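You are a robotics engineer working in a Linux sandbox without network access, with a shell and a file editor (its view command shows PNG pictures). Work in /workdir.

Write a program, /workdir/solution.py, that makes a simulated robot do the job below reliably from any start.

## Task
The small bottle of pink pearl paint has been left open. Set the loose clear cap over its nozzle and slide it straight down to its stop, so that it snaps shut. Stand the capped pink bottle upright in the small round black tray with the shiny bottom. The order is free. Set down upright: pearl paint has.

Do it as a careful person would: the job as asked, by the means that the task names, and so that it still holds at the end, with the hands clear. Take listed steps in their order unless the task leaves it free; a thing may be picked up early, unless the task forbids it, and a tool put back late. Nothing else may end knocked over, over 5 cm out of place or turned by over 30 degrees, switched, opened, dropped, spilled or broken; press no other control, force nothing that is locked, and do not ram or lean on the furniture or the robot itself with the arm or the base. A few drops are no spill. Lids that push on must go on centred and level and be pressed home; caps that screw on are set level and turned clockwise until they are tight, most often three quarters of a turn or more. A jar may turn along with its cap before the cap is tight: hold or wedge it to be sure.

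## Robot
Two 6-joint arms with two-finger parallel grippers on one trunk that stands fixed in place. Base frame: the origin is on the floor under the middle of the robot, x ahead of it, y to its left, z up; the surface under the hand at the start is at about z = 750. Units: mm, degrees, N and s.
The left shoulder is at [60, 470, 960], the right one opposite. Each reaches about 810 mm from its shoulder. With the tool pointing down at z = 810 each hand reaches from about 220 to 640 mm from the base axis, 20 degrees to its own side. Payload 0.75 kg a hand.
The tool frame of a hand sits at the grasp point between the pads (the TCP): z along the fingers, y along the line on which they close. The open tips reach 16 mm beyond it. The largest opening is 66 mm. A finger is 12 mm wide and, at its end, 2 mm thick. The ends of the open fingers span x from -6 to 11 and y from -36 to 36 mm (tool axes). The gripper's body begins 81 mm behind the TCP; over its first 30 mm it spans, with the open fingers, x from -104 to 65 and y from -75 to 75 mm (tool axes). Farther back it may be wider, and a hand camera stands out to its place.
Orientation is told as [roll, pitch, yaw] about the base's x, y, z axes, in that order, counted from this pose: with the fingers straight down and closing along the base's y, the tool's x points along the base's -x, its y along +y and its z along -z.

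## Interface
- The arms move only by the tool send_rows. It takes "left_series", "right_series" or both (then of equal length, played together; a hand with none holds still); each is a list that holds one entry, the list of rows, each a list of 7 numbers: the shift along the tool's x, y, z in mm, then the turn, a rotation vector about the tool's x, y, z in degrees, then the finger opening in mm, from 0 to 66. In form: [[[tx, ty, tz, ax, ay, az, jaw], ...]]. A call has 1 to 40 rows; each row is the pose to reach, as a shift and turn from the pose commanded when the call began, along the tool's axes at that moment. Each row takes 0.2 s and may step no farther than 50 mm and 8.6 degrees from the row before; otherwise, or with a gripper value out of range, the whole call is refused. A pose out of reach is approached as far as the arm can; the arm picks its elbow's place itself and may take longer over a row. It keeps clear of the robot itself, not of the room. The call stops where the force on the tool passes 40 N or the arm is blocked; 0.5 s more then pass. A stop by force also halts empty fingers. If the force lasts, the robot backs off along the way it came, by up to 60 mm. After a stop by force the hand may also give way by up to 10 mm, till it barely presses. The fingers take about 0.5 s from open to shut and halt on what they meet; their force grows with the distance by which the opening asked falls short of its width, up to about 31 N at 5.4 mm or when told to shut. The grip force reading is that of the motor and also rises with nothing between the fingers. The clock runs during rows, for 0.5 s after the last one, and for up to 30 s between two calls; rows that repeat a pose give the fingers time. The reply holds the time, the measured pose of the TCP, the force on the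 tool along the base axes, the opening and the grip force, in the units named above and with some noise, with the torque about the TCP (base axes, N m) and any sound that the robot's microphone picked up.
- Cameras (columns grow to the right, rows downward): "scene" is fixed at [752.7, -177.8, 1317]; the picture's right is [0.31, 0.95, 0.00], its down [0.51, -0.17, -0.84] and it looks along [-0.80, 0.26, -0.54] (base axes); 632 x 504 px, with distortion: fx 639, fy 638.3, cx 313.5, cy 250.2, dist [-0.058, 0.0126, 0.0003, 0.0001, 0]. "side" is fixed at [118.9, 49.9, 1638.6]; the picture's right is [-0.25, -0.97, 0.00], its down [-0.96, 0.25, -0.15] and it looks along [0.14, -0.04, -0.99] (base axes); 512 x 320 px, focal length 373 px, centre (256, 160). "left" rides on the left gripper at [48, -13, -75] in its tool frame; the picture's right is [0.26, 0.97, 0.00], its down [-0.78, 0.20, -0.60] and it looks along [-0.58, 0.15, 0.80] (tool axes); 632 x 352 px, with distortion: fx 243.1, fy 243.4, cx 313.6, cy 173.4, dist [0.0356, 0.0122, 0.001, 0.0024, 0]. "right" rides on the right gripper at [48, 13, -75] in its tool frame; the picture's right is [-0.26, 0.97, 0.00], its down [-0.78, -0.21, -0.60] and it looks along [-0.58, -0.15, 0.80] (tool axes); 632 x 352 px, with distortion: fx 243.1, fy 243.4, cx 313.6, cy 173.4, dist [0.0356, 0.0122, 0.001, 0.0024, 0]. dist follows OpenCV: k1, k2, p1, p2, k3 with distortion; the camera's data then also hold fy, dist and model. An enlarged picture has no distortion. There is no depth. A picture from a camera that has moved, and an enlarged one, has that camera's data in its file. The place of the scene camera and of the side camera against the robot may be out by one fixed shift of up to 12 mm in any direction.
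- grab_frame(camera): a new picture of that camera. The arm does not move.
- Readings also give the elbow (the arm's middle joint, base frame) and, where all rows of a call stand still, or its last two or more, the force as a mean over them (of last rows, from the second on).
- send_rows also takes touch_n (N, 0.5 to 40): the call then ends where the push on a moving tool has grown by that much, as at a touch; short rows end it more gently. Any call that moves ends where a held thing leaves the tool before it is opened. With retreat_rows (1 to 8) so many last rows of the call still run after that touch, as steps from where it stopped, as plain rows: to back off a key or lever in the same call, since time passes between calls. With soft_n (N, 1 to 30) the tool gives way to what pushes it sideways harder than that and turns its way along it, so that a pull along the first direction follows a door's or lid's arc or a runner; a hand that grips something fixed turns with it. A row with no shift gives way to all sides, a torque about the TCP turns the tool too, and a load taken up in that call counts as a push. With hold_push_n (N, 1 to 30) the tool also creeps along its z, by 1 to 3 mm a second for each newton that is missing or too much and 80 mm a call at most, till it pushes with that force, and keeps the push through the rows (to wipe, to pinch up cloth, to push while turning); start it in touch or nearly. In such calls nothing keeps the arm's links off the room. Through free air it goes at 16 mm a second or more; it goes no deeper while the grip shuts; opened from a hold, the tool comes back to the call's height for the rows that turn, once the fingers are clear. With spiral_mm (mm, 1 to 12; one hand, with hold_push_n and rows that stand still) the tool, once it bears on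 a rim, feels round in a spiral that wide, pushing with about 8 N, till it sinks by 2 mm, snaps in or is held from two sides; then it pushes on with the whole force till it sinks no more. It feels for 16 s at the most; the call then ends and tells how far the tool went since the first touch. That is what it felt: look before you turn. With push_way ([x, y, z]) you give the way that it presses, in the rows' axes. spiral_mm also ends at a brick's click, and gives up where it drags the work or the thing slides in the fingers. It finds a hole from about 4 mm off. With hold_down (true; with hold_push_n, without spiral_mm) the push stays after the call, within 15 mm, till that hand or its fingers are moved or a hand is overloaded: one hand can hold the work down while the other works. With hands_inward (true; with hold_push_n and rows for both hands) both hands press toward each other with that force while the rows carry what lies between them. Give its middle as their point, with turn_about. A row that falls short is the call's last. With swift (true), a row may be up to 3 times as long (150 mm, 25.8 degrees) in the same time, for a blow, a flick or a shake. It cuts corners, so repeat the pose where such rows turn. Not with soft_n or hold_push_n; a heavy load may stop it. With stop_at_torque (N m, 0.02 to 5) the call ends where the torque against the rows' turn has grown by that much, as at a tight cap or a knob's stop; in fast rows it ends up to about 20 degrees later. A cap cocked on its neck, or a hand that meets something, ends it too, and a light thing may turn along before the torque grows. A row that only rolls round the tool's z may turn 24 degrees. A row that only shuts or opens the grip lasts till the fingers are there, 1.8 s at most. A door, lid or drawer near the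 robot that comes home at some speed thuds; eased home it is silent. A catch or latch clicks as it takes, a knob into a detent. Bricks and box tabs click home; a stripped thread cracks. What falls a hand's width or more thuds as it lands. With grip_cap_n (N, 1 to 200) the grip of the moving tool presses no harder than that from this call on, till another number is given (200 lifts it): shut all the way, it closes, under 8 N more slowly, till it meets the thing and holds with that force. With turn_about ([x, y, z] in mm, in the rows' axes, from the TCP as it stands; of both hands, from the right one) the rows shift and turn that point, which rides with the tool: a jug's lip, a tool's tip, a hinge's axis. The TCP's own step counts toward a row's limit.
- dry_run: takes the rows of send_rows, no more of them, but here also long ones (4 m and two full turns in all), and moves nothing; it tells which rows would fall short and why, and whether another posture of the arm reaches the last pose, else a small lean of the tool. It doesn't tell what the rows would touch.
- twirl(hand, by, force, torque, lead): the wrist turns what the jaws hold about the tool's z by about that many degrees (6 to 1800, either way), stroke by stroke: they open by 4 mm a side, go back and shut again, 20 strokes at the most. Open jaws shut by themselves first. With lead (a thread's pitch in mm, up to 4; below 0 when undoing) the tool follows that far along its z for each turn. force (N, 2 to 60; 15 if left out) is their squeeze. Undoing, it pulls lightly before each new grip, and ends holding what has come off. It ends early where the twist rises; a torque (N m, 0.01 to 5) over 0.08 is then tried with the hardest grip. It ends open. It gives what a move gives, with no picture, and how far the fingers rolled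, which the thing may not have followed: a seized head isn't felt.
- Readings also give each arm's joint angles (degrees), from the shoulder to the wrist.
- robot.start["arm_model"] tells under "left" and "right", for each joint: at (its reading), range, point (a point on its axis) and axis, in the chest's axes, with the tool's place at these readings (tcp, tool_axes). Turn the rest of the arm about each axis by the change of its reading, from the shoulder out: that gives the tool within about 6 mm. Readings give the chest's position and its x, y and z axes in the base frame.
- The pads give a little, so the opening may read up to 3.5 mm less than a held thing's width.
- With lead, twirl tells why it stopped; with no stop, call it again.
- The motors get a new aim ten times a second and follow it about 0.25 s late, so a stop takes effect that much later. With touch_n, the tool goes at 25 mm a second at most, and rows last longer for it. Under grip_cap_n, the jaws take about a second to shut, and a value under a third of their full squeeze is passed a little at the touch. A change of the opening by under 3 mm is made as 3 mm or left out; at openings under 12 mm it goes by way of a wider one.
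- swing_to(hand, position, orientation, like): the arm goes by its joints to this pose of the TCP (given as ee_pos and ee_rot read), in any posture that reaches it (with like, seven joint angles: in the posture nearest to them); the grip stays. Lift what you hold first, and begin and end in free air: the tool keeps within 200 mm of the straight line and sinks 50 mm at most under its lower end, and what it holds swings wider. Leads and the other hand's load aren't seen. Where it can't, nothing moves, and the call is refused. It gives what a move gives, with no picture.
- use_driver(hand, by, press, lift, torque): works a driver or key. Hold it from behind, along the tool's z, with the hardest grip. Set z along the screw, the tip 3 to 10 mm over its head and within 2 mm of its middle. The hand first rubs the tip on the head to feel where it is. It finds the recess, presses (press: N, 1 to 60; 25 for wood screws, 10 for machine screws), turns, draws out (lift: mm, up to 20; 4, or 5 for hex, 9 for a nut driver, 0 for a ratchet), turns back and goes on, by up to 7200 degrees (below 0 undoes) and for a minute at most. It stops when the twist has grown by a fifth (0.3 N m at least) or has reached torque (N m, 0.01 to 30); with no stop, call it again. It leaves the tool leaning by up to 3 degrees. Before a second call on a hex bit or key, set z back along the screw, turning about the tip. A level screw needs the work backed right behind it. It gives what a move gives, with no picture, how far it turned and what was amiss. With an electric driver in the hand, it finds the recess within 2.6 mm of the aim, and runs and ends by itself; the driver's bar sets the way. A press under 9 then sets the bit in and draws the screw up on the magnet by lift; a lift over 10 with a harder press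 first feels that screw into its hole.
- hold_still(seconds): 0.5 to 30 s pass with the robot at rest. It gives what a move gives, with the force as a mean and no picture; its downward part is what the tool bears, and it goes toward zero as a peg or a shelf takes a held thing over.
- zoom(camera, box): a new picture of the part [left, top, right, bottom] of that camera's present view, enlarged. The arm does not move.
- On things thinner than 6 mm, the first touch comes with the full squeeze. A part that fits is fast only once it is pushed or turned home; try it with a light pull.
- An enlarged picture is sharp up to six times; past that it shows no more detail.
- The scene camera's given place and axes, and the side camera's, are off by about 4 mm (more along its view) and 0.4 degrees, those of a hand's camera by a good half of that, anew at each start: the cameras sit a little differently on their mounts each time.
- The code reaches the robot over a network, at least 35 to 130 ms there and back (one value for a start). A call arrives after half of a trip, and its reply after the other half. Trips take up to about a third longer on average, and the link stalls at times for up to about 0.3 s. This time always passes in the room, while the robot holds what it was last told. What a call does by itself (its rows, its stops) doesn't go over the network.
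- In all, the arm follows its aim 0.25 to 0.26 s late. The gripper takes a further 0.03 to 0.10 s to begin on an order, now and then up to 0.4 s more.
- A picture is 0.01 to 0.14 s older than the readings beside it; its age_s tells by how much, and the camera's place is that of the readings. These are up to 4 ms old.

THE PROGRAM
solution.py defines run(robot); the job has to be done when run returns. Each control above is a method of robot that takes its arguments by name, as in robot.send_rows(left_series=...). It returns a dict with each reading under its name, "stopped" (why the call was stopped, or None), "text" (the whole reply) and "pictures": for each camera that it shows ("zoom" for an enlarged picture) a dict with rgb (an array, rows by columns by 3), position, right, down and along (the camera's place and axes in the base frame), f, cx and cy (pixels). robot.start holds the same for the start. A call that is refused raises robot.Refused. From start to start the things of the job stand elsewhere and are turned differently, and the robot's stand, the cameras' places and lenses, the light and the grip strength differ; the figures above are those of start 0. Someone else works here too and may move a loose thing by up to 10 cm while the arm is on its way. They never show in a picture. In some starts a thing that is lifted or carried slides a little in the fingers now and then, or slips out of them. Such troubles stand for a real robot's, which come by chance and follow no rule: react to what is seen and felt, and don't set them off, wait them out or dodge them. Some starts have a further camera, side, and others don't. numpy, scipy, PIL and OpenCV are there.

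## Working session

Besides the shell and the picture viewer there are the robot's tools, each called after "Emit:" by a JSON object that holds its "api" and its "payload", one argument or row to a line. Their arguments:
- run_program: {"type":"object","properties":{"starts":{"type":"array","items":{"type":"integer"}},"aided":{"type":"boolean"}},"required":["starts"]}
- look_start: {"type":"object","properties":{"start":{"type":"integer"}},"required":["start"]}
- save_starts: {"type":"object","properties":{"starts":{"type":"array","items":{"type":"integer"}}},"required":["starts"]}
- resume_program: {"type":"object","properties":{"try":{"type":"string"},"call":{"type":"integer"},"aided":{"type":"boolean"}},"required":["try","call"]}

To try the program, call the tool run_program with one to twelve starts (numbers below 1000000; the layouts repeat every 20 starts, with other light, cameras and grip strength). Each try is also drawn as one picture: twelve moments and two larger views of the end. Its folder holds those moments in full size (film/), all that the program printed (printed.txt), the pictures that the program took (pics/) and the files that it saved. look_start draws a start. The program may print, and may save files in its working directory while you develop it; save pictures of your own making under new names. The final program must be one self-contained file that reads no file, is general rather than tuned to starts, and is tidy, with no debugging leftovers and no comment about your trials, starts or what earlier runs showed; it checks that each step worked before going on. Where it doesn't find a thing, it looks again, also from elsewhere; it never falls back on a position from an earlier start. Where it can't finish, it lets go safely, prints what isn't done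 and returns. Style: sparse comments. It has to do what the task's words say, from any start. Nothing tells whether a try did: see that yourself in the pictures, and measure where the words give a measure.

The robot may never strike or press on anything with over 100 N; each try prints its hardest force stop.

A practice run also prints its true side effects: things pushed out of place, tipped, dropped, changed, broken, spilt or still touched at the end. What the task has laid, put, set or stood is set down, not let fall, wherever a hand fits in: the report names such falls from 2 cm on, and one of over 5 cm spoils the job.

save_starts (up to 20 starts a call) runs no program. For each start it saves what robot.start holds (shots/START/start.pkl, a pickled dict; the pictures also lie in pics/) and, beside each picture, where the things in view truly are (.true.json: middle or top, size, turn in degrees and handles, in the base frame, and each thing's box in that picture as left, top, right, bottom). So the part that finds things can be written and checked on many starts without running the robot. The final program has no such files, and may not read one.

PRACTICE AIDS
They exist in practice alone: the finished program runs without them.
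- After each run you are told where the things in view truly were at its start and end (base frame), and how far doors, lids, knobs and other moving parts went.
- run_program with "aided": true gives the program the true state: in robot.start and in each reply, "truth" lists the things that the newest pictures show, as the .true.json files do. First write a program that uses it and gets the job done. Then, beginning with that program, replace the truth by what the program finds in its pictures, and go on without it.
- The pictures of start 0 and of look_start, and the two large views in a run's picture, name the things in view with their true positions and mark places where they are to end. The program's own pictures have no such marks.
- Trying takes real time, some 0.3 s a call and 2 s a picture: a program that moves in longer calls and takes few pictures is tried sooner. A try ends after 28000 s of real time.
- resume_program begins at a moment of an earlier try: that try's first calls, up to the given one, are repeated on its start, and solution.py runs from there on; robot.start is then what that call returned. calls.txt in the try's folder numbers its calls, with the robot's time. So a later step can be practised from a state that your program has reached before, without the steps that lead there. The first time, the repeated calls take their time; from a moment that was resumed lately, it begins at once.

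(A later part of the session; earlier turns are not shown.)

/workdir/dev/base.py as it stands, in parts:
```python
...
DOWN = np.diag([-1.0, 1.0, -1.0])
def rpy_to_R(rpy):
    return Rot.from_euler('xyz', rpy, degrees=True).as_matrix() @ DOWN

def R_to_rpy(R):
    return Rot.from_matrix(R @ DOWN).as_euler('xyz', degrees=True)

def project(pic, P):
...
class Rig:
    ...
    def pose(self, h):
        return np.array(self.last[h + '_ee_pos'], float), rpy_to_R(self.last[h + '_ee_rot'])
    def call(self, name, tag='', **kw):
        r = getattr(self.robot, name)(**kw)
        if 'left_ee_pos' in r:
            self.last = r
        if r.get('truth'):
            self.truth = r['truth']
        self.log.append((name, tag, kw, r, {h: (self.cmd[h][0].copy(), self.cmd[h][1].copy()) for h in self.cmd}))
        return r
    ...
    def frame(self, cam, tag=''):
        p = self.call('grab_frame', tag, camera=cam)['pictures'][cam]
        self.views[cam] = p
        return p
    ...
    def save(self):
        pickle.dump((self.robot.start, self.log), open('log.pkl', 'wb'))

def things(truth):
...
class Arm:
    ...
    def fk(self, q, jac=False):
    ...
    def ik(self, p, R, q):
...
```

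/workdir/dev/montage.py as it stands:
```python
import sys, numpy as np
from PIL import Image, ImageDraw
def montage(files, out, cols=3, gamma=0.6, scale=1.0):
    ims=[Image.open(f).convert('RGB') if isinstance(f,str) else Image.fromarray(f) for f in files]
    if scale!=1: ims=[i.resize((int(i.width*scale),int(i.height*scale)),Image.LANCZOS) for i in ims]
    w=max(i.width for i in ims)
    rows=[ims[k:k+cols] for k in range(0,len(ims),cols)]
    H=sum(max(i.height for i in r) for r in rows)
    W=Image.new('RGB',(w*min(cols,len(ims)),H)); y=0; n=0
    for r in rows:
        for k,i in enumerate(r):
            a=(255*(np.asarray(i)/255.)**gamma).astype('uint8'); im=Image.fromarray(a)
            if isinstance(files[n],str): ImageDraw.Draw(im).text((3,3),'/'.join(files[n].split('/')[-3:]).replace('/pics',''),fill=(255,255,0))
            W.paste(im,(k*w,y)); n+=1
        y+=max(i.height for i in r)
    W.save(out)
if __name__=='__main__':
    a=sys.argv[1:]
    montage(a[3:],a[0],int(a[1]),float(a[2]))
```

```bash
cd /workdir && cat >> dev/base.py <<'E'

def tilted(pitch=0.0, yaw=0.0):
    return Rot.from_euler('yz', [-pitch, yaw], degrees=True).as_matrix() @ DOWN

class Hand:
    def __init__(self, g, h):
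        self.g, self.h = g, h
        self.arm = Arm(g.robot.start, h)
        self.lag_up = np.array([-0.2, -0.9, -0.0, -0.25, -0.1, -0.3])
        self.lag_dn = np.array([0.2, 1.6, 0.0, 0.25, 0.1, 0.3])
        self.lag_up = np.array([-0.2, -0.6, -0.7, -0.25, -0.2, -0.3])
        self.lag_dn = np.array([0.2, 1.8, 0.5, 0.25, 0.4, 0.3])
    def q(self):
        g = self.g
        return self.arm.ik(*g.pose(self.h), np.array(g.last[self.h + '_joint angles'])[Arm.J])
    def swing(self, p, R):
        g, h = self.g, self.h
        r = g.call('swing_to', hand=h, position=[float(v) for v in p], orientation=[float(v) for v in R_to_rpy(R)], like=list(g.last[h + '_joint angles']))
        g.cmd[h] = (np.array(p, float), R)
        g.log[-1][4][h] = g.cmd[h]
        print(h, 'swing', p, r[h + '_ee_pos'], r[h + '_ee_rot'], r['stopped'], r['t'])
    def go(self, p=None, R=None, jaw=None, step=15, astep=5, hold=1, quiet=False, **kw):
        g, h, A = self.g, self.h, self.arm
        p0, R0 = g.pose(h)
        p = p0 if p is None else np.array(p, float)
        R = R0 if R is None else R
        jaw = g.jaw[h] if jaw is None else jaw
        q0 = q = self.q()
        pc, Rc = g.cmd[h]
        lag = q - A.ik(pc, Rc, q)
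        rv = Rot.from_matrix(R0.T @ R).as_rotvec(degrees=True)
        n = int(max(2, np.ceil(np.linalg.norm(p - p0) / step), np.ceil(np.linalg.norm(rv) / astep)))
        rows = []
        for k in range(1, n + 1):
            q1 = A.ik(p0 + (p - p0) * k / n, R0 @ Rot.from_rotvec(rv * k / n, degrees=True).as_matrix(), q)
            w = np.clip((q1 - q) * n / 0.06, -1, 1)
            lag = (self.lag_up + self.lag_dn) / 2 + w * (self.lag_up - self.lag_dn) / 2
            dq = q1 - q
            q = q1
            pk, Rk = A.fk(q - lag)
            rows.append([*(Rc.T @ (pk - pc)), *Rot.from_matrix(Rc.T @ Rk).as_rotvec(degrees=True), jaw])
        rows += [rows[-1]] * hold
        g.cmd[h] = (pk, Rk)
        g.jaw[h] = jaw
        r = g.call('send_rows', **{h + '_series': [[[float(v) for v in x] for x in rows]]}, **kw)
        q1 = self.q()
        if r['stopped']:
            g.cmd[h] = g.pose(h)
        else:
            seen = q1 - (q - lag)
            for i in range(6):
                if abs(w[i]) == 1 and (q1 - q0)[i] * w[i] > 0.05:
                    t = self.lag_up if w[i] > 0 else self.lag_dn
                    t[i] += 0.4 * (seen[i] - t[i])
        p1, R1 = g.pose(h)
        if not quiet:
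            print(h, 'go', np.round(p, 1), 'err', np.round(p1 - p, 1), np.round(Rot.from_matrix(R1 @ R.T).as_rotvec(degrees=True), 1), 'dq', np.round(q - q0, 2), 'qerr', np.round(q1 - q, 2), 'F', r[h + '_wrist_force'], r[h + '_opening'], r['stopped'])
        return r
    def settle(self, p, R, tol=0.6, tries=5, **kw):
        for k in range(tries):
            self.go(p, R, **kw)
            if np.linalg.norm(self.g.pose(self.h)[0] - p) < tol:
                break
E
cat > dev/ex3.py <<'E'
def run(robot):
    np.set_printoptions(suppress=True, linewidth=200)
    g = Rig(robot)
    T = things(robot.start['truth'])
    L, Rr = Hand(g, 'left'), Hand(g, 'right')
    L.swing([300, 420, 1020], DOWN)
    Rr.swing([300, -420, 1020], DOWN)
    sc = g.frame('scene', 'scene')
    for x in (0, 210, 421):
        for y in (168, 336):
            g.call('zoom', 'tile', camera='scene', box=[x, y, x + 211, y + 168])
    c, b = T['cap'], T['bottle']
    for p in ([c[0], c[1], 950], [c[0], c[1], 880], [c[0], c[1], 820], [c[0] + 10, c[1], 820], [c[0], c[1], 820], [c[0], c[1] + 10, 820], [c[0], c[1], 820], [c[0], c[1], 830], [c[0], c[1], 820],
              [c[0], c[1], 900], [b[0], b[1], 900], [300, -200, 900], [450, -250, 900]):
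        Rr.settle(np.array(p, float), DOWN)
        g.frame('right', 'cal')
    for yaw, pitch in ((40, 0), (40, 30), (-30, 0)):
        Rr.settle(np.array([c[0], c[1], 900.]), tilted(pitch, yaw))
        g.frame('right', 'cal')
    Rr.go([300, -350, 980], DOWN)
    for p in ([350, 200, 950], [350, 100, 900], [350, 50, 900]):
        L.settle(np.array(p, float), DOWN)
        g.frame('left', 'cal')
    print(L.lag_up, L.lag_dn, Rr.lag_up, Rr.lag_dn)
    g.save()
E
cat dev/base.py dev/ex3.py > solution.py
```

```text
(no output)
```

Emit:
{"api": "run_program", "payload": {
  "starts": [17,10],
  "aided": true
}}

```text
start 17: the program ran to its end; ended at 105 s after 95 calls; force stops 0; side effects: none; picture: runs/005_start17/film.png
truly, at the start (base frame, mm): pearl paint bottle middle [341.0, -43.0, 791.0], turned -166.0 degrees; paint tray top [314.0, 105.0, 752.0], turned 125.0 degrees; pearl paint cap middle [370.0, -120.0, 760.0], turned -90.0 degrees; paint tray middle [314.0, 105.0, 756.0], turned 125.0 degrees; pearl paint cap middle [410.0, 250.0, 826.0], turned -90.0 degrees; chiffon rosette middle [467.0, -220.0, 755.0]; chiffon rosette middle [458.0, -281.0, 755.0]; pearl paint bottle middle [410.0, 250.0, 791.0], turned -90.0 degrees; sealed kraft envelope middle [609.0, -61.0, 750.0], turned -92.0 degrees; sunflower card middle [608.0, -49.0, 751.0], turned -92.0 degrees; glitter glue cap middle [675.0, -255.0, 826.0], turned -102.0 degrees; old card front middle [555.0, -365.0, 750.0], turned -94.0 degrees; paper pad middle [514.0, 296.0, 752.0], turned -109.0 degrees; left trim rosette middle [611.0, 99.0, 760.0]
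truly, at the end (base frame, mm): pearl paint bottle middle [341.0, -43.0, 791.0], turned -166.0 degrees; paint tray top [314.0, 105.0, 752.0], turned 125.0 degrees; paint tray middle [314.0, 105.0, 756.0], turned 125.0 degrees; pearl paint cap middle [410.0, 250.0, 826.0], turned -90.0 degrees; pearl paint cap middle [370.0, -120.0, 760.0], turned -90.0 degrees; pearl paint bottle middle [410.0, 250.0, 791.0], turned -90.0 degrees; chiffon rosette middle [458.0, -281.0, 755.0]; left trim rosette middle [611.0, 99.0, 760.0]; middle trim rosette middle [621.0, 63.0, 761.0]; sunflower card middle [608.0, -49.0, 751.0], turned -92.0 degrees; right trim rosette middle [633.0, 26.0, 762.0]; chiffon rosette middle [467.0, -220.0, 755.0]; sealed kraft envelope middle [609.0, -61.0, 750.0], turned -92.0 degrees; paper pad middle [514.0, 296.0, 752.0], turned -109.0 degrees; chiffon ribbon middle [462.0, -548.0, 750.0], its own corners [[434.0, -436.0, 750.0], [434.0, -658.0, 751.0], [484.0, -660.0, 750.0], [484.0, -438.0, 750.0]], 100% lying open; old card front middle [555.0, -365.0, 750.0], turned -94.0 degrees
truly, parts that move: punch lever turns from 0 (shut) to 20 (open) degrees: -0 at the start, -0 to -0 on the way, -0 at the end; front flap turns from 0 (shut) to 175 (open) degrees: -0 at the start, -0 to -0 on the way, -0 at the end
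 qerr [-0.07  0.64  0.47 -0.03 -0.12  0.24] F [-10.7, 11.9, -0.9] 66.0 None
left go [350. 200. 950.] err [-1.9 -0.9 -2.9] [ 0.2  0.4 -0.2] dq [ 0.07 -0.64 -0.47  0.03  0.12 -0.24] qerr [ 0.22  0.3   0.16  0.13 -0.04 -0.02] F [1.9, -1.1, -8.2] 66.0 None
left go [350. 200. 950.] err [ 0.5 -0.4 -1.2] [ 0.   0.1 -0.1] dq [-0.22 -0.3  -0.16 -0.13  0.04  0.02] qerr [-0.04  0.23 -0.08  0.07 -0.08 -0.16] F [-1.2, -0.6, -9.4] 66.0 None
left go [350. 200. 950.] err [-1.2  2.7 -3.5] [ 0.6  0.3 -0.1] dq [ 0.04 -0.23  0.08 -0.07  0.08  0.16] qerr [-0.05  0.12  0.54 -0.25 -0.03 -0.07] F [13.4, -12.3, -0.6] 66.0 None
left go [350. 200. 950.] err [-0.4 -0.9  0.3] [-0.2  0.2  0.3] dq [ 0.05 -0.12 -0.54  0.25  0.03  0.07] qerr [-0.01  0.04 -0.12  0.3   0.09  0.2 ] F [-0.1, 0.5, -8.1] 66.0 None
left go [350. 100. 900.] err [-0.7  1.3 -5.8] [ 0.5  0.4 -0. ] dq [  8.97  16.43 -15.    -0.29  -1.44   8.76] qerr [-0.03  0.54  0.28  0.01 -0.18 -0.04] F [-11.2, 16.0, -1.9] 66.0 None
left go [350. 100. 900.] err [-0.7  0.9 -4.1] [0.4 0.4 0.1] dq [ 0.03 -0.54 -0.28 -0.01  0.18  0.04] qerr [-0.03  0.43  0.12  0.07  0.01  0.04] F [-0.4, -0.1, -9.2] 66.0 None
left go [350. 100. 900.] err [ 0.3  0.3 -1.4] [ 0.2 -0.  -0.3] dq [ 0.03 -0.43 -0.12 -0.07 -0.01 -0.04] qerr [ 0.    0.19 -0.03 -0.13 -0.   -0.25] F [-0.3, 1.1, -7.6] 66.0 None
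left go [350. 100. 900.] err [-1.1  0.  -1.5] [0.  0.3 0. ] dq [-0.   -0.19  0.03  0.13  0.    0.25] qerr [ 0.01  0.09  0.15  0.25 -0.06 -0.08] F [12.1, -16.2, -2.4] 66.0 None
left go [350. 100. 900.] err [-0.4  0.7 -0.1] [ 0.2  0.1 -0.1] dq [-0.01 -0.09 -0.15 -0.25  0.06  0.08] qerr [ 0.    0.    0.02 -0.05  0.2  -0.08] F [4.4, -5.8, -5.2] 66.0 None
left go [350.  50. 900.] err [-0.9  1.3 -4.4] [ 0.4  0.4 -0. ] dq [  3.46   7.97 -13.65   0.05   5.46   3.55] qerr [-0.04  0.32  0.31  0.1  -0.07 -0.07] F [-13.1, 20.3, -3.1] 66.0 None
left go [350.  50. 900.] err [-1.1  0.4 -2. ] [ 0.2  0.2 -0. ] dq [ 0.04 -0.32 -0.31 -0.1   0.07  0.07] qerr [ 0.06  0.11  0.2   0.05 -0.03  0.04] F [5.9, -8.5, -5.6] 66.0 None
left go [350.  50. 900.] err [-0.2 -0.2 -0.2] [-0.1  0.1 -0.1] dq [-0.06 -0.11 -0.2  -0.05  0.03 -0.04] qerr [-0.02  0.    0.03  0.14 -0.06 -0.16] F [-2.3, 2.6, -7.7] 66.0 None
[-0.16838917 -0.00235273 -0.48238424 -0.03043562 -0.23849962 -0.20967348] [0.18357393 2.40856316 1.04764472 0.11703261 0.35363635 0.29036926] [-0.25258491  0.22486819 -0.08167562 -0.05736782 -0.13926898 -0.29768459] [0.17662458 2.06520899 0.66850633 0.24287369 0.18115403 0.14600638]

start 10: the program ran to its end; ended at 122 s after 103 calls; force stops 0; side effects: none; picture: runs/005_start10/film.png
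truly, at the start (base frame, mm): pearl paint bottle middle [375.0, -5.0, 791.0], turned -109.0 degrees; paint tray top [392.0, 192.0, 752.0], turned -18.0 degrees; pearl paint cap middle [420.0, -70.0, 760.0], turned -90.0 degrees; chiffon rosette middle [517.0, -170.0, 755.0]; chiffon rosette middle [508.0, -231.0, 755.0]; pearl paint cap middle [460.0, 300.0, 826.0], turned -90.0 degrees; paint tray middle [392.0, 192.0, 756.0], turned -18.0 degrees; pearl paint bottle middle [460.0, 300.0, 791.0], turned -90.0 degrees; old card front middle [605.0, -315.0, 750.0], turned -94.0 degrees
truly, at the end (base frame, mm): pearl paint bottle middle [375.0, -5.0, 791.0], turned -109.0 degrees; paint tray top [392.0, 192.0, 752.0], turned -18.0 degrees; pearl paint cap middle [420.0, -70.0, 760.0], turned -90.0 degrees; paint tray middle [392.0, 192.0, 756.0], turned -18.0 degrees; pearl paint cap middle [460.0, 300.0, 826.0], turned -90.0 degrees; pearl paint bottle middle [460.0, 300.0, 791.0], turned -90.0 degrees; chiffon rosette middle [517.0, -170.0, 755.0]; chiffon rosette middle [508.0, -231.0, 755.0]; sunflower card middle [658.0, 1.0, 751.0], turned -92.0 degrees; sealed kraft envelope middle [659.0, -11.0, 750.0], turned -92.0 degrees; chiffon ribbon middle [512.0, -498.0, 750.0], its own corners [[484.0, -386.0, 750.0], [484.0, -608.0, 751.0], [534.0, -610.0, 750.0], [534.0, -388.0, 750.0]], 100% lying open; middle trim rosette middle [671.0, 113.0, 761.0]; left trim rosette middle [661.0, 149.0, 760.0]; right trim rosette middle [683.0, 76.0, 762.0]; old card front middle [605.0, -315.0, 750.0], turned -94.0 degrees; paper pad middle [564.0, 346.0, 752.0], turned -109.0 degrees
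truly, parts that move: punch lever turns from 0 (shut) to 20 (open) degrees: -0 at the start, -0 to -0 on the way, -0 at the end; front flap turns from 0 (shut) to 175 (open) degrees: -0 at the start, -0 to -0 on the way, -0 at the end
09  0.07] qerr [ 0.02  0.37 -0.11 -0.17  0.3   0.17] F [-0.1, -1.6, -9.2] 66.0 None
left go [350. 200. 950.] err [-1.1  2.1 -3.3] [ 0.4  0.2 -0. ] dq [-0.02 -0.37  0.11  0.17 -0.3  -0.17] qerr [-0.04  0.06  0.58 -0.17 -0.22  0.02] F [10.9, -10.4, -0.7] 66.0 None
left go [350. 200. 950.] err [-0.5  0.4 -0.3] [0.1 0.1 0.1] dq [ 0.04 -0.06 -0.58  0.17  0.22 -0.02] qerr [ 0.01 -0.01  0.07 -0.    0.08  0.11] F [4.7, -3.9, -4.6] 66.0 None
left go [350. 100. 900.] err [-2.2  2.1 -5. ] [0.5 0.4 0.2] dq [  8.95  16.49 -15.2    0.01  -1.43   8.84] qerr [ 0.05  0.2   0.69  0.01 -0.25  0.24] F [-8.9, 12.9, 1.9] 66.0 None
left go [350. 100. 900.] err [ 1.  -0.2 -0.7] [ 0.   0.  -0.4] dq [-0.05 -0.2  -0.69 -0.01  0.25 -0.24] qerr [-0.08  0.19 -0.18 -0.   -0.01 -0.48] F [-1.8, 0.4, -6.9] 66.0 None
left go [350. 100. 900.] err [-1.9  2.8 -5.3] [0.5 0.4 0.2] dq [ 0.08 -0.19  0.18  0.    0.01  0.48] qerr [-0.03  0.15  0.83  0.01 -0.34  0.16] F [6.9, -7.2, -4.4] 66.0 None
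left go [350. 100. 900.] err [-0.1 -0.1 -1.1] [ 0.   0.1 -0.2] dq [ 0.03 -0.15 -0.83 -0.01  0.34 -0.16] qerr [-0.02  0.12  0.03  0.08 -0.08 -0.24] F [1.9, -3.8, -5.5] 66.0 None
left go [350. 100. 900.] err [ 0.1  0.  -0.7] [ 0.1 -0.  -0.3] dq [ 0.02 -0.12 -0.03 -0.08  0.08  0.24] qerr [ 0.02  0.11 -0.04 -0.07  0.01 -0.26] F [0.2, 0.3, -6.1] 66.0 None
left go [350.  50. 900.] err [-0.6  0.3 -3.9] [ 0.   0.3 -0.3] dq [  3.45   7.86 -13.59   0.07   5.65   3.73] qerr [-0.06  0.22  0.39  0.25 -0.43 -0.42] F [-10.2, 16.6, -1.0] 66.0 None
left go [350.  50. 900.] err [-0.5 -0.7 -1.9] [ 0.2 -0.1 -0.2] dq [ 0.06 -0.22 -0.39 -0.25  0.43  0.42] qerr [ 0.17  0.25 -0.06 -0.2  -0.08  0.02] F [7.7, -10.2, -3.1] 66.0 None
left go [350.  50. 900.] err [-1.5  1.9 -3.7] [0.5 0.4 0.1] dq [-0.17 -0.25  0.06  0.2   0.08 -0.02] qerr [-0.    0.16  0.45  0.05  0.03  0.09] F [10.8, -16.4, -2.9] 66.0 None
left go [350.  50. 900.] err [ 0.6 -0.4 -0.7] [0.  0.  0.1] dq [ 0.   -0.16 -0.45 -0.05 -0.03 -0.09] qerr [-0.03  0.18 -0.18  0.   -0.    0.07] F [-0.5, 2.2, -6.2] 66.0 None
left go [350.  50. 900.] err [ 0.2  0.6 -1.4] [0.2 0.  0.1] dq [ 0.03 -0.18  0.18 -0.    0.   -0.07] qerr [-0.01  0.12  0.07 -0.12 -0.02  0.12] F [10.5, -14.3, -0.4] 66.0 None
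[-0.21536817 -0.05486185 -0.10769428 -0.1092683  -0.27828255 -0.20926841] [0.20635975 2.27174836 0.75877412 0.09923308 0.30216671 0.0170038 ] [-0.22006834  0.40336726 -0.06261189  0.02029905 -0.14696149 -0.3483283 ] [-0.02120571  2.04683908  0.52219646  0.26046661  0.36957322 -0.05369774]
```

```bash
cd /workdir && cat > dev/ortho.py <<'E'
import sys; sys.path.insert(0,'dev')
from base import *
def ortho(pic, box, res, z=750):
    x0,x1,y0,y1=box
    X,Y=np.meshgrid(np.arange(x1,x0,-res),np.arange(y1,y0,-res),indexing='ij')
    P=np.stack([X,Y,np.full_like(X,z)],-1).astype(float)
    u=project(pic,P).astype(np.float32)
    d=P-pic['position']; zz=d@pic['along']
    H,W=pic['rgb'].shape[:2]
    ok=(zz>0.45*np.linalg.norm(d,axis=-1))&(u[...,0]>1)&(u[...,1]>1)&(u[...,0]<W-2)&(u[...,1]<H-2)
    im=cv2.remap(pic['rgb'],u[...,0]-0.5,u[...,1]-0.5,cv2.INTER_LINEAR)
    return im*ok[...,None],ok
def hp(im,ok,s1=1.5,s2=8):
    g=np.log(im.astype(np.float32).mean(2)+4); w=ok.astype(np.float32)
    B=lambda s: cv2.GaussianBlur(g*w,(0,0),s)/(cv2.GaussianBlur(w,(0,0),s)+1e-6)
    return (B(s1)-B(s2))*ok
if __name__=='__main__':
    from montage import montage
    out=[]
    for run in sys.argv[1:]:
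        start,log=pickle.load(open(run+'/log.pkl','rb'))
        box=(200,700,-350,280)
        M=None
        for n,tag,kw,r,c in log:
            if tag=='tile':
                im,ok=ortho(r['pictures']['zoom'],box,1.0)
                if M is None: M=im.copy();OK=ok.copy()
                M[ok]=im[ok]; OK|=ok
        cal=[r['pictures'][kw['camera']] for n,tag,kw,r,c in log if tag=='cal']
        for im,ok in [(M,OK),ortho(cal[0],box,1.0),ortho(cal[2],box,1.0)]:
            out.append(np.dstack([np.clip(128+hp(im,ok)*1500,0,255).astype('uint8')]*3))
    montage(out,'pics/m.png',3,1)
E
python3 dev/ortho.py runs/005_start17 runs/005_start10
```

```text
(no output)
```

View /workdir/pics/m.png

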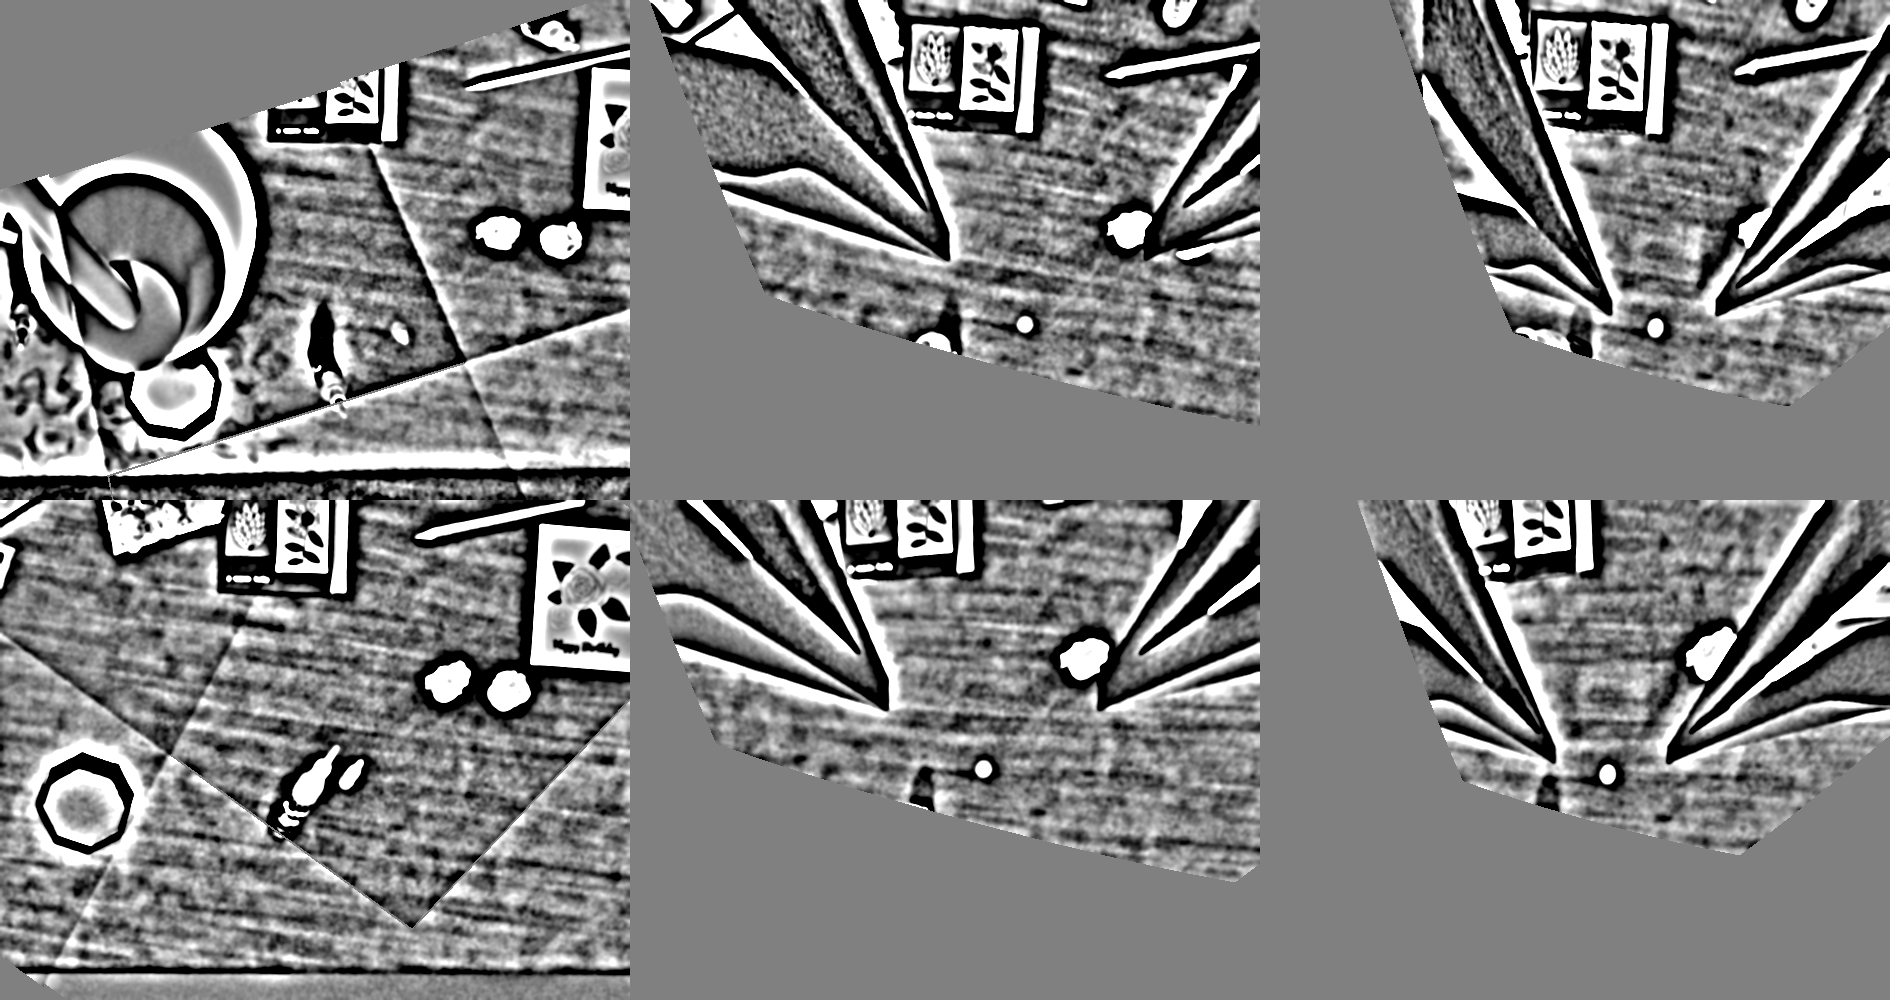

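```bash
cd /workdir && cat > dev/reg.py <<'E'
import sys; sys.path.insert(0,'dev')
from base import *
from ortho import ortho,hp
from scipy.optimize import least_squares
np.set_printoptions(precision=2,suppress=True,linewidth=200)
def moved(pic,x,c):
    R=Rot.from_rotvec(x[3:],degrees=True)
    q=dict(pic); q['position']=c+x[:3]+R.apply(np.array(pic['position'])-c)
    for k in ('right','down','along'): q[k]=R.apply(np.array(pic[k]))
    return q
box=(200,700,-400,300)
def feat(im,ok):
    f=hp(im,ok,1.2,6)
    return np.tanh(f/0.03).astype(np.float32)*cv2.erode(ok.astype('uint8'),np.ones((3,3)))
def register(pic,tcp,REF,x=None):
    x=np.zeros(6) if x is None else x
    for srch,half in ((22,18),(5,14),(3,14)):
        q=moved(pic,x,tcp)
        im,ok=ortho(q,box,1.0); F=feat(im,ok)
        P=[];U=[]
        for i in range(half+srch,F.shape[0]-half-srch,14):
            for j in range(half+srch,F.shape[1]-half-srch,14):
                if not ok[i-half:i+half+1,j-half:j+half+1].all(): continue
                W=REF[i-half-srch:i+half+srch+1,j-half-srch:j+half+srch+1]
                c=cv2.matchTemplate(W,F[i-half:i+half+1,j-half:j+half+1],cv2.TM_CCOEFF_NORMED)
                a,b=np.unravel_index(c.argmax(),c.shape)
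                if c[a,b]<0.5 or min(a,b)==0 or max(a,b)==2*srch: continue
                da=(c[a+1,b]-c[a-1,b])/(2*(2*c[a,b]-c[a+1,b]-c[a-1,b])+1e-9); db=(c[a,b+1]-c[a,b-1])/(2*(2*c[a,b]-c[a,b+1]-c[a,b-1])+1e-9)
                P.append([box[1]-(i+a+da-srch),box[3]-(j+b+db-srch),750]); U.append(project(q,[box[1]-i,box[3]-j,750]))
        P=np.array(P);U=np.array(U)
        if len(P)<8: return None
        for fs in (5,2,0.7):
            s=least_squares(lambda x:(project(moved(pic,x,tcp),P)-U).ravel(),x,loss='cauchy',f_scale=fs); x=s.x
    e=np.linalg.norm(s.fun.reshape(-1,2),axis=1)
    return x,(e<1).sum(),len(e),np.median(e)
if __name__=='__main__':
  for run in sys.argv[1:]:
    start,log=pickle.load(open(run+'/log.pkl','rb'))
    REF=None
    for n,tag,kw,r,c in log:
        if tag=='tile':
            im,ok=ortho(r['pictures']['zoom'],box,1.0); f=feat(im,ok)
            if REF is None: REF=f
            REF[ok]=f[ok]
    last=start; x=None
    for n,tag,kw,r,c in log:
        if 'left_ee_pos' in r: last=r
        if tag=='cal':
            h=kw['camera']; pic=r['pictures'][h]; tcp=np.array(last[h+'_ee_pos'])
            o=register(pic,tcp,REF)
            print(h,tcp,last[h+'_ee_rot'],'q',last[h+'_joint angles'],o)
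E
python3 dev/reg.py runs/005_start17 runs/005_start10
```

```text
right [ 370.  -119.6  945.3] [-0.2, 0.3, 0.3] q [48.4, 24.0, 0.0, 78.5, 0.2, 77.9, 48.1] (array([ 2.41, -2.03,  0.01, -0.37,  1.62,  2.55]), np.int64(338), 400, np.float64(0.3838261129192013))
right [ 369.9 -120.   879.5] [0.0, 0.0, 0.1] q [48.5, 27.7, 0.0, 85.7, 0.0, 66.7, 48.3] (array([ 2.43, -2.62,  0.33, -0.33,  1.54,  2.41]), np.int64(275), 350, np.float64(0.49685015709046665))
right [ 369.8 -120.   819.5] [0.1, -0.1, 0.0] q [48.5, 33.0, 0.0, 89.2, 0.1, 57.7, 48.4] (array([ 3.12, -2.32,  0.84, -0.31,  1.59,  2.26]), np.int64(163), 238, np.float64(0.6072477551473732))
right [ 379.  -121.2  818.8] [-0.2, 0.2, 0.2] q [47.5, 34.1, 0.0, 87.3, 0.1, 58.9, 47.3] (array([ 2.75, -2.07,  0.55, -0.4 ,  1.63,  2.22]), np.int64(152), 242, np.float64(0.7050737354845409))
right [ 369.9 -119.9  820. ] [0.1, 0.0, 0.1] q [48.5, 33.0, 0.0, 89.0, 0.1, 57.9, 48.3] (array([ 2.74, -2.12,  0.57, -0.36,  1.53,  2.25]), np.int64(158), 239, np.float64(0.6922460693423027))
right [ 369.6 -110.1  819.9] [-0.2, 0.0, 0.1] q [49.3, 34.3, 0.0, 86.8, -0.2, 59.1, 49.3] (array([ 2.56, -2.53,  0.77, -0.35,  1.59,  2.29]), np.int64(150), 226, np.float64(0.674640649859742))
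right [ 369.9 -120.4  819.8] [0.0, 0.0, 0.0] q [48.5, 33.0, 0.0, 89.2, 0.0, 57.8, 48.4] (array([ 2.7 , -2.13,  0.74, -0.33,  1.58,  2.24]), np.int64(162), 238, np.float64(0.6811488334811852))
right [ 370.1 -119.8  829.7] [-0.2, 0.1, -0.1] q [48.5, 32.2, 0.0, 88.4, 0.0, 59.6, 48.5] (array([ 2.68, -2.11,  0.5 , -0.29,  1.56,  2.29]), np.int64(184), 257, np.float64(0.6259676938466135))
right [ 369.9 -119.9  820.1] [0.0, 0.0, -0.1] q [48.5, 33.0, 0.0, 89.0, 0.1, 58.0, 48.5] (array([ 2.98, -2.25,  0.59, -0.35,  1.57,  2.26]), np.int64(159), 237, np.float64(0.6525783764195616))
right [ 370.3 -120.1  899.8] [0.0, 0.0, -0.1] q [48.4, 26.2, 0.0, 83.9, 0.1, 69.9, 48.4] (array([ 2.41, -2.41,  0.38, -0.31,  1.58,  2.46]), np.int64(309), 383, np.float64(0.48004225451049576))
right [341.  -43.2 900. ] [-0.1, 0.0, 0.1] q [56.6, 34.8, 0.0, 69.1, 0.0, 76.2, 56.5] (array([ 1.9 , -2.87,  0.78, -0.46,  1.62,  2.55]), np.int64(320), 374, np.float64(0.44335831084752575))
right [ 299.8 -200.2  899.5] [-0.1, 0.0, 0.1] q [48.4, 8.1, 0.0, 111.8, 0.0, 60.3, 48.2] (array([ 3.33, -2.31,  0.77, -0.28,  1.61,  2.16]), np.int64(370), 432, np.float64(0.41785941723682096))
right [ 450.4 -249.7  899.8] [0.1, -0.1, 0.0] q [29.4, 22.7, 0.0, 89.7, 0.1, 67.6, 29.3] (array([ 2.97, -1.47,  0.46,  0.35,  1.53,  2.45]), np.int64(158), 204, np.float64(0.4310543784225358))
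right [ 369.8 -120.4  899.2] [-0.1, 0.2, 40.0] q [48.5, 26.3, 0.0, 83.9, -0.1, 70.0, 8.5] (array([ 4.55, -1.74,  1.18, -0.44,  1.7 ,  2.36]), np.int64(215), 295, np.float64(0.6620896617541396))
right [ 369.8 -120.4  899.8] [0.0, -30.0, 39.9] q [50.7, 11.9, 0.0, 112.2, -12.0, 26.9, 20.1] (array([ 7.31, -3.17,  0.05, -1.53,  0.96,  1.6 ]), np.int64(185), 244, np.float64(0.5993830541145823))
right [ 370.5 -120.3  900. ] [-0.2, 0.0, -30.2] q [48.4, 26.3, 0.0, 83.7, 0.0, 70.2, 78.6] (array([ 1.02, -2.11,  1.23, -0.06,  1.61,  2.43]), np.int64(366), 438, np.float64(0.42722840951977503))
left [349.6 199.1 950.3] [-0.2, 0.2, 0.3] q [42.9, 10.3, 0.0, 98.1, 0.3, 71.7, 43.0] None
left [349.6 100.7 899.9] [0.2, 0.1, -0.1] q [51.9, 26.6, 0.0, 83.2, 0.0, 70.4, 51.7] (array([ -1.39,   5.28, -12.41,   0.8 ,  -2.66,  -1.34]), np.int64(11), 31, np.float64(1.6340728553823076))
left [349.8  49.8 899.8] [-0.1, 0.1, -0.1] q [55.3, 34.7, 0.0, 69.5, 0.1, 75.9, 55.2] (array([ -4.53,   6.5 , -21.63,  -0.93,  -4.39,  -0.61]), np.int64(16), 42, np.float64(1.5660938241394))
right [418.5 -70.9 946.4] [-0.1, 0.3, 0.0] q [48.0, 39.8, 0.0, 51.4, 0.2, 89.1, 48.0] (array([-1.6 , -1.92, -3.33,  3.04,  2.83, -3.36]), np.int64(419), 546, np.float64(0.6071362966298943))
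right [419.9 -69.7 879.6] [0.0, -0.1, -0.1] q [48.1, 42.0, 0.0, 60.3, 0.0, 77.7, 48.1] (array([-1.62, -1.77, -2.56,  3.14,  2.9 , -3.98]), np.int64(312), 429, np.float64(0.6361127372627313))
right [419.9 -70.4 820.1] [-0.1, -0.1, -0.1] q [48.0, 46.0, 0.0, 64.7, -0.1, 69.3, 48.1] (array([-1.76, -1.68, -2.59,  3.06,  2.82, -4.25]), np.int64(203), 313, np.float64(0.7402428250003776))
right [429.2 -71.4 817.5] [-0.2, 0.1, 0.2] q [47.2, 47.6, 0.0, 62.0, 0.0, 70.6, 47.0] (array([-1.97, -1.53, -2.49,  3.11,  2.79, -4.23]), np.int64(191), 298, np.float64(0.7506613068080837))
right [420.2 -71.2 819.1] [-0.1, 0.0, -0.1] q [47.9, 46.0, 0.0, 64.8, 0.0, 69.3, 48.0] (array([-2.01, -1.42, -2.52,  3.05,  2.8 , -4.29]), np.int64(198), 306, np.float64(0.7416870434864613))
right [420.8 -60.1 821.9] [0.2, -0.1, 0.0] q [48.6, 47.5, 0.0, 61.3, 0.0, 71.0, 48.5] (array([-1.73, -1.45, -2.03,  3.08,  2.88, -4.21]), np.int64(208), 317, np.float64(0.7396193207010063))
right [420.8 -71.1 819.6] [0.0, 0.0, 0.0] q [47.9, 46.1, 0.0, 64.5, 0.0, 69.5, 47.8] (array([-1.92, -1.76, -2.47,  3.07,  2.8 , -4.25]), np.int64(203), 311, np.float64(0.7066646679064521))
right [420.2 -70.1 829.7] [-0.1, -0.1, 0.0] q [48.0, 45.3, 0.0, 63.9, -0.1, 70.8, 48.0] (array([-1.76, -1.63, -2.54,  3.13,  2.8 , -4.22]), np.int64(210), 340, np.float64(0.8014737815176669))
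right [420.1 -70.2 820.3] [-0.1, -0.1, 0.0] q [48.0, 46.0, 0.0, 64.5, -0.1, 69.5, 48.0] (array([-1.96, -1.33, -2.53,  3.05,  2.82, -4.3 ]), np.int64(213), 313, np.float64(0.7117249802694646))
right [420.5 -70.  899.8] [-0.1, 0.0, 0.0] q [48.0, 41.2, 0.0, 57.8, 0.0, 81.1, 47.9] (array([-1.51, -1.83, -2.86,  3.13,  2.93, -3.83]), np.int64(325), 463, np.float64(0.6297292027445174))
right [375.7  -3.4 902.6] [0.4, -0.2, 0.0] q [55.9, 47.8, 0.0, 45.1, 0.1, 86.7, 55.8] (array([-1.36, -2.87, -0.98,  2.95,  3.41, -3.28]), np.int64(438), 530, np.float64(0.4858514309186396))
right [ 300.4 -199.8  900.2] [0.0, -0.1, 0.2] q [48.4, 8.0, 0.0, 111.7, -0.1, 60.2, 48.2] (array([-4.22, -1.15, -4.56,  3.01,  2.47, -4.64]), np.int64(485), 573, np.float64(0.5068522700976171))
right [ 450.  -249.8  899.5] [-0.1, -0.2, -0.2] q [29.6, 22.6, 0.0, 89.9, -0.2, 67.4, 29.8] (array([-2.92,  0.37, -6.66,  3.63,  1.38, -4.44]), np.int64(217), 300, np.float64(0.5558678265485155))
right [420.2 -69.8 900.4] [-0.1, 0.2, 39.9] q [48.0, 41.3, 0.0, 57.6, 0.0, 81.4, 8.1] (array([ 1.95, -0.72, -4.22,  3.31,  2.7 , -3.58]), np.int64(341), 468, np.float64(0.6664109232617529))
right [420.1 -70.1 899.8] [-0.1, -30.2, 40.2] q [49.8, 23.3, 0.0, 94.4, -9.1, 32.9, 16.0] (array([ 7.81, -2.33, -4.81,  3.61,  2.81, -4.54]), np.int64(331), 421, np.float64(0.4994382613284491))
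right [420.3 -69.9 899.7] [-0.2, -0.2, -30.2] q [48.1, 41.3, 0.0, 57.6, -0.2, 81.3, 78.2] (array([-4.57, -2.21, -1.35,  3.37,  3.1 , -3.59]), np.int64(448), 545, np.float64(0.42273068860975016))
left [349.5 200.4 949.7] [0.1, 0.1, 0.1] q [43.0, 10.2, 0.0, 98.3, 0.0, 71.7, 43.0] (array([ 1.67, -2.94, -1.07, -0.83, -0.83, -1.42]), np.int64(267), 329, np.float64(0.4871907564262467))
left [350.1 100.  899.3] [0.1, 0.0, -0.3] q [51.9, 26.8, 0.0, 83.1, 0.0, 70.3, 51.6] (array([ 1.05, -2.18, -2.43, -1.07, -0.71, -1.52]), np.int64(355), 430, np.float64(0.5097344713192862))
left [350.2  50.6 898.6] [0.2, 0.0, 0.1] q [55.3, 34.8, 0.0, 69.6, 0.0, 75.9, 55.4] (array([ 0.7 , -2.11, -2.43, -1.13, -0.56, -1.59]), np.int64(386), 474, np.float64(0.504323918310837))
```

```bash
cd /workdir && cat > dev/ex4.py <<'E'
def run(robot):
    np.set_printoptions(suppress=True, linewidth=200)
    g = Rig(robot)
    L, Rr = Hand(g, 'left'), Hand(g, 'right')
    L.swing([300, 420, 1020], DOWN)
    Rr.swing([370, -80, 900], DOWN)
    A = Rr.arm
    q0 = A.ik(*g.cmd['right'], Rr.q())
    def goq(q, n=1, hold=0):
        pc, Rc = g.cmd['right']
        qa = A.ik(pc, Rc, q)
        rows = []
        for k in range(1, n + 1):
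            pk, Rk = A.fk(qa + (q - qa) * k / n)
            rows.append([float(v) for v in [*(Rc.T @ (pk - pc)), *Rot.from_matrix(Rc.T @ Rk).as_rotvec(degrees=True), 66]])
        g.cmd['right'] = (pk, Rk)
        g.call('send_rows', 'q', right_series=[rows + [rows[-1]] * hold])
    pat = np.array([0.5, 1, -0.8, 0.5, 0.5, 0.5])
    seq = list(np.arange(0, 4, 0.1)) + list(np.arange(4, -3, -0.1)) + list(np.arange(-3, 4, 0.1))
    for s in seq:
        goq(q0 + pat * s)
    for rep in range(2):
        for s in (0, 3, 0.5, 3.5, 1, 4):
            goq(q0 + pat * s, n=(1, 6)[rep])
            for k in range(3):
                goq(q0 + pat * s, hold=3)
    g.save()
E
cat dev/base.py dev/ex4.py > solution.py; python3 -c "import matplotlib; print(matplotlib.__version__)"
```

```text
Traceback (most recent call last):
  File "<string>", line 1, in <module>
    import matplotlib; print(matplotlib.__version__)
    ^^^^^^^^^^^^^^^^^
ModuleNotFoundError: No module named 'matplotlib'
```

Emit:
{"api": "run_program", "payload": {
  "starts": [17,3]
}}

```text
start 17: the program ran to its end; ended at 203 s after 230 calls; force stops 0; side effects: none; picture: runs/006_start17/film.png
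truly, at the start (base frame, mm): pearl paint bottle middle [341.0, -43.0, 791.0], turned -166.0 degrees; paint tray top [314.0, 105.0, 752.0], turned 125.0 degrees; pearl paint cap middle [370.0, -120.0, 760.0], turned -90.0 degrees; paint tray middle [314.0, 105.0, 756.0], turned 125.0 degrees; pearl paint cap middle [410.0, 250.0, 826.0], turned -90.0 degrees; chiffon rosette middle [467.0, -220.0, 755.0]; chiffon rosette middle [458.0, -281.0, 755.0]; pearl paint bottle middle [410.0, 250.0, 791.0], turned -90.0 degrees; sealed kraft envelope middle [609.0, -61.0, 750.0], turned -92.0 degrees; sunflower card middle [608.0, -49.0, 751.0], turned -92.0 degrees; glitter glue cap middle [675.0, -255.0, 826.0], turned -102.0 degrees; old card front middle [555.0, -365.0, 750.0], turned -94.0 degrees; paper pad middle [514.0, 296.0, 752.0], turned -109.0 degrees; left trim rosette middle [611.0, 99.0, 760.0]
truly, at the end (base frame, mm): pearl paint bottle middle [341.0, -43.0, 791.0], turned -166.0 degrees; paint tray top [314.0, 105.0, 752.0], turned 125.0 degrees; pearl paint cap middle [370.0, -120.0, 760.0], turned -90.0 degrees; paint tray middle [314.0, 105.0, 756.0], turned 125.0 degrees; chiffon rosette middle [467.0, -220.0, 755.0]; chiffon rosette middle [458.0, -281.0, 755.0]; pearl paint cap middle [410.0, 250.0, 826.0], turned -90.0 degrees; sunflower card middle [608.0, -49.0, 751.0], turned -92.0 degrees; sealed kraft envelope middle [609.0, -61.0, 750.0], turned -92.0 degrees; pearl paint bottle middle [410.0, 250.0, 791.0], turned -90.0 degrees; right trim rosette middle [633.0, 26.0, 762.0]; middle trim rosette middle [621.0, 63.0, 761.0]; left trim rosette middle [611.0, 99.0, 760.0]; punch lever middle [568.0, 475.0, 806.0], turned to -0.0 degrees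 (shut 0.0, open 20.0); paper pad middle [514.0, 296.0, 752.0], turned -109.0 degrees; card strip middle [505.0, 565.0, 750.0], turned -86.0 degrees
truly, parts that move: punch lever turns from 0 (shut) to 20 (open) degrees: -0 at the start, -0 to -0 on the way, -0 at the end
left swing [300, 420, 1020] [301.5, 418.4, 1015.0] [0.2, 1.4, 0.0] None 1.9
right swing [370, -80, 900] [368.1, -85.5, 894.8] [-0.9, 0.8, 0.0] None 3.1

start 3: the program ran to its end; ended at 214 s after 230 calls; force stops 0; side effects: none; picture: runs/006_start3/film.png
truly, at the start (base frame, mm): pearl paint bottle middle [385.0, -145.0, 791.0], turned -87.0 degrees; paint tray top [415.0, -29.0, 752.0], turned 179.0 degrees; paint tray middle [415.0, -29.0, 756.0], turned 179.0 degrees; pearl paint cap middle [420.0, -120.0, 760.0], turned -90.0 degrees; pearl paint bottle middle [460.0, 250.0, 791.0], turned -90.0 degrees; chiffon rosette middle [508.0, -281.0, 755.0]; chiffon rosette middle [517.0, -220.0, 755.0]; left trim rosette middle [661.0, 99.0, 760.0]; middle trim rosette middle [671.0, 63.0, 761.0]; paper pad middle [564.0, 296.0, 752.0], turned -109.0 degrees; right trim rosette middle [683.0, 26.0, 762.0]; sunflower card middle [658.0, -49.0, 751.0], turned -92.0 degrees; old card front middle [605.0, -365.0, 750.0], turned -94.0 degrees; sealed kraft envelope middle [659.0, -61.0, 750.0], turned -92.0 degrees; glitter glue cap middle [725.0, -255.0, 826.0], turned -102.0 degrees; card kit pack middle [612.0, 321.0, 756.0], turned -109.0 degrees
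truly, at the end (base frame, mm): pearl paint bottle middle [385.0, -145.0, 791.0], turned -87.0 degrees; paint tray top [415.0, -29.0, 752.0], turned 179.0 degrees; paint tray middle [415.0, -29.0, 756.0], turned 179.0 degrees; pearl paint cap middle [420.0, -120.0, 760.0], turned -90.0 degrees; chiffon rosette middle [517.0, -220.0, 755.0]; chiffon rosette middle [508.0, -281.0, 755.0]; sunflower card middle [658.0, -49.0, 751.0], turned -92.0 degrees; sealed kraft envelope middle [659.0, -61.0, 750.0], turned -92.0 degrees; pearl paint bottle middle [460.0, 250.0, 791.0], turned -90.0 degrees; right trim rosette middle [683.0, 26.0, 762.0]; middle trim rosette middle [671.0, 63.0, 761.0]; left trim rosette middle [661.0, 99.0, 760.0]; punch lever middle [618.0, 475.0, 806.0], turned to -0.0 degrees (shut 0.0, open 20.0); punch ram middle [615.0, 475.0, 786.0], slid to -0.0 (shut 0.0, open 16.0); paper pad middle [564.0, 296.0, 752.0], turned -109.0 degrees; card strip middle [555.0, 565.0, 750.0], turned -86.0 degrees
truly, parts that move: punch lever turns from 0 (shut) to 20 (open) degrees: -0 at the start, -0 to -0 on the way, -0 at the end; punch ram slides from 0 (shut) to 16 (open) mm: -0 at the start, -0 to -0 on the way, -0 at the end
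left swing [300, 420, 1020] [301.7, 418.5, 1015.2] [0.2, 1.4, -0.2] None 1.9
right swing [370, -80, 900] [367.6, -85.2, 893.9] [-0.9, 0.8, 0.0] None 3.3
```

```bash
cd /workdir && cat > dev/plot.py <<'E'
import numpy as np, cv2
COL=[(220,0,0),(0,140,0),(0,0,220),(200,120,0),(150,0,150),(0,150,150)]
def plot(series,w=620,h=300,title='',lines=True):
    im=np.full((h,w,3),255,'uint8')
    X=np.concatenate([np.asarray(s[0],float) for s in series]);Y=np.concatenate([np.asarray(s[1],float) for s in series])
    x0,x1,y0,y1=X.min(),X.max()+1e-9,Y.min(),Y.max()+1e-9
    f=lambda x,y:(int(45+(x-x0)/(x1-x0)*(w-55)),int(h-20-(y-y0)/(y1-y0)*(h-40)))
    for t in np.linspace(0,1,5):
        y=y0+t*(y1-y0); x=x0+t*(x1-x0)
        cv2.line(im,f(x0,y),f(x1,y),(220,220,220)); cv2.putText(im,'%.2f'%y,(0,f(x0,y)[1]+4),0,0.38,(0,0,0))
        cv2.putText(im,'%.1f'%x,(f(x,y0)[0]-20,h-4),0,0.38,(0,0,0))
    for k,(x,y) in enumerate(series):
        p=[f(a,b) for a,b in zip(x,y)]
        for a in p: cv2.circle(im,a,2,COL[k%6],-1)
        if lines:
            for a,b in zip(p,p[1:]): cv2.line(im,a,b,COL[k%6])
    cv2.putText(im,title,(50,12),0,0.45,(0,0,0))
    return im
E
cat > dev/an4.py <<'E'
import sys; sys.path.insert(0,'dev')
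from base import *
from plot import plot
from montage import montage
np.set_printoptions(precision=2,suppress=True,linewidth=200)
ims=[]
D=[]
for run in sys.argv[1:]:
    start,log=pickle.load(open(run+'/log.pkl','rb'))
    A=Arm(start,'right'); Q=[];C=[]
    for name,tag,kw,r,cmd in log:
        if tag!='q': continue
        q=np.array(r['right_joint angles'])[A.J]
        Q.append(A.ik(np.array(r['right_ee_pos']),rpy_to_R(r['right_ee_rot']),q)); C.append(A.ik(*cmd['right'],q))
    D.append((np.array(Q),np.array(C)))
for j in (0,1,2,4):
    for Q,C in D: ims.append(plot([(Q[a:b,j],(Q-C)[a:b,j]) for a,b in((0,40),(40,110),(110,180))],title='joint %d'%j))
    ims.append(plot([(np.arange(48),(Q-C)[180:,j]) for Q,C in D]))
montage(ims,'pics/m.png',3,1)
E
python3 dev/an4.py runs/006_start17 runs/006_start3
```

```text
(no output)
```

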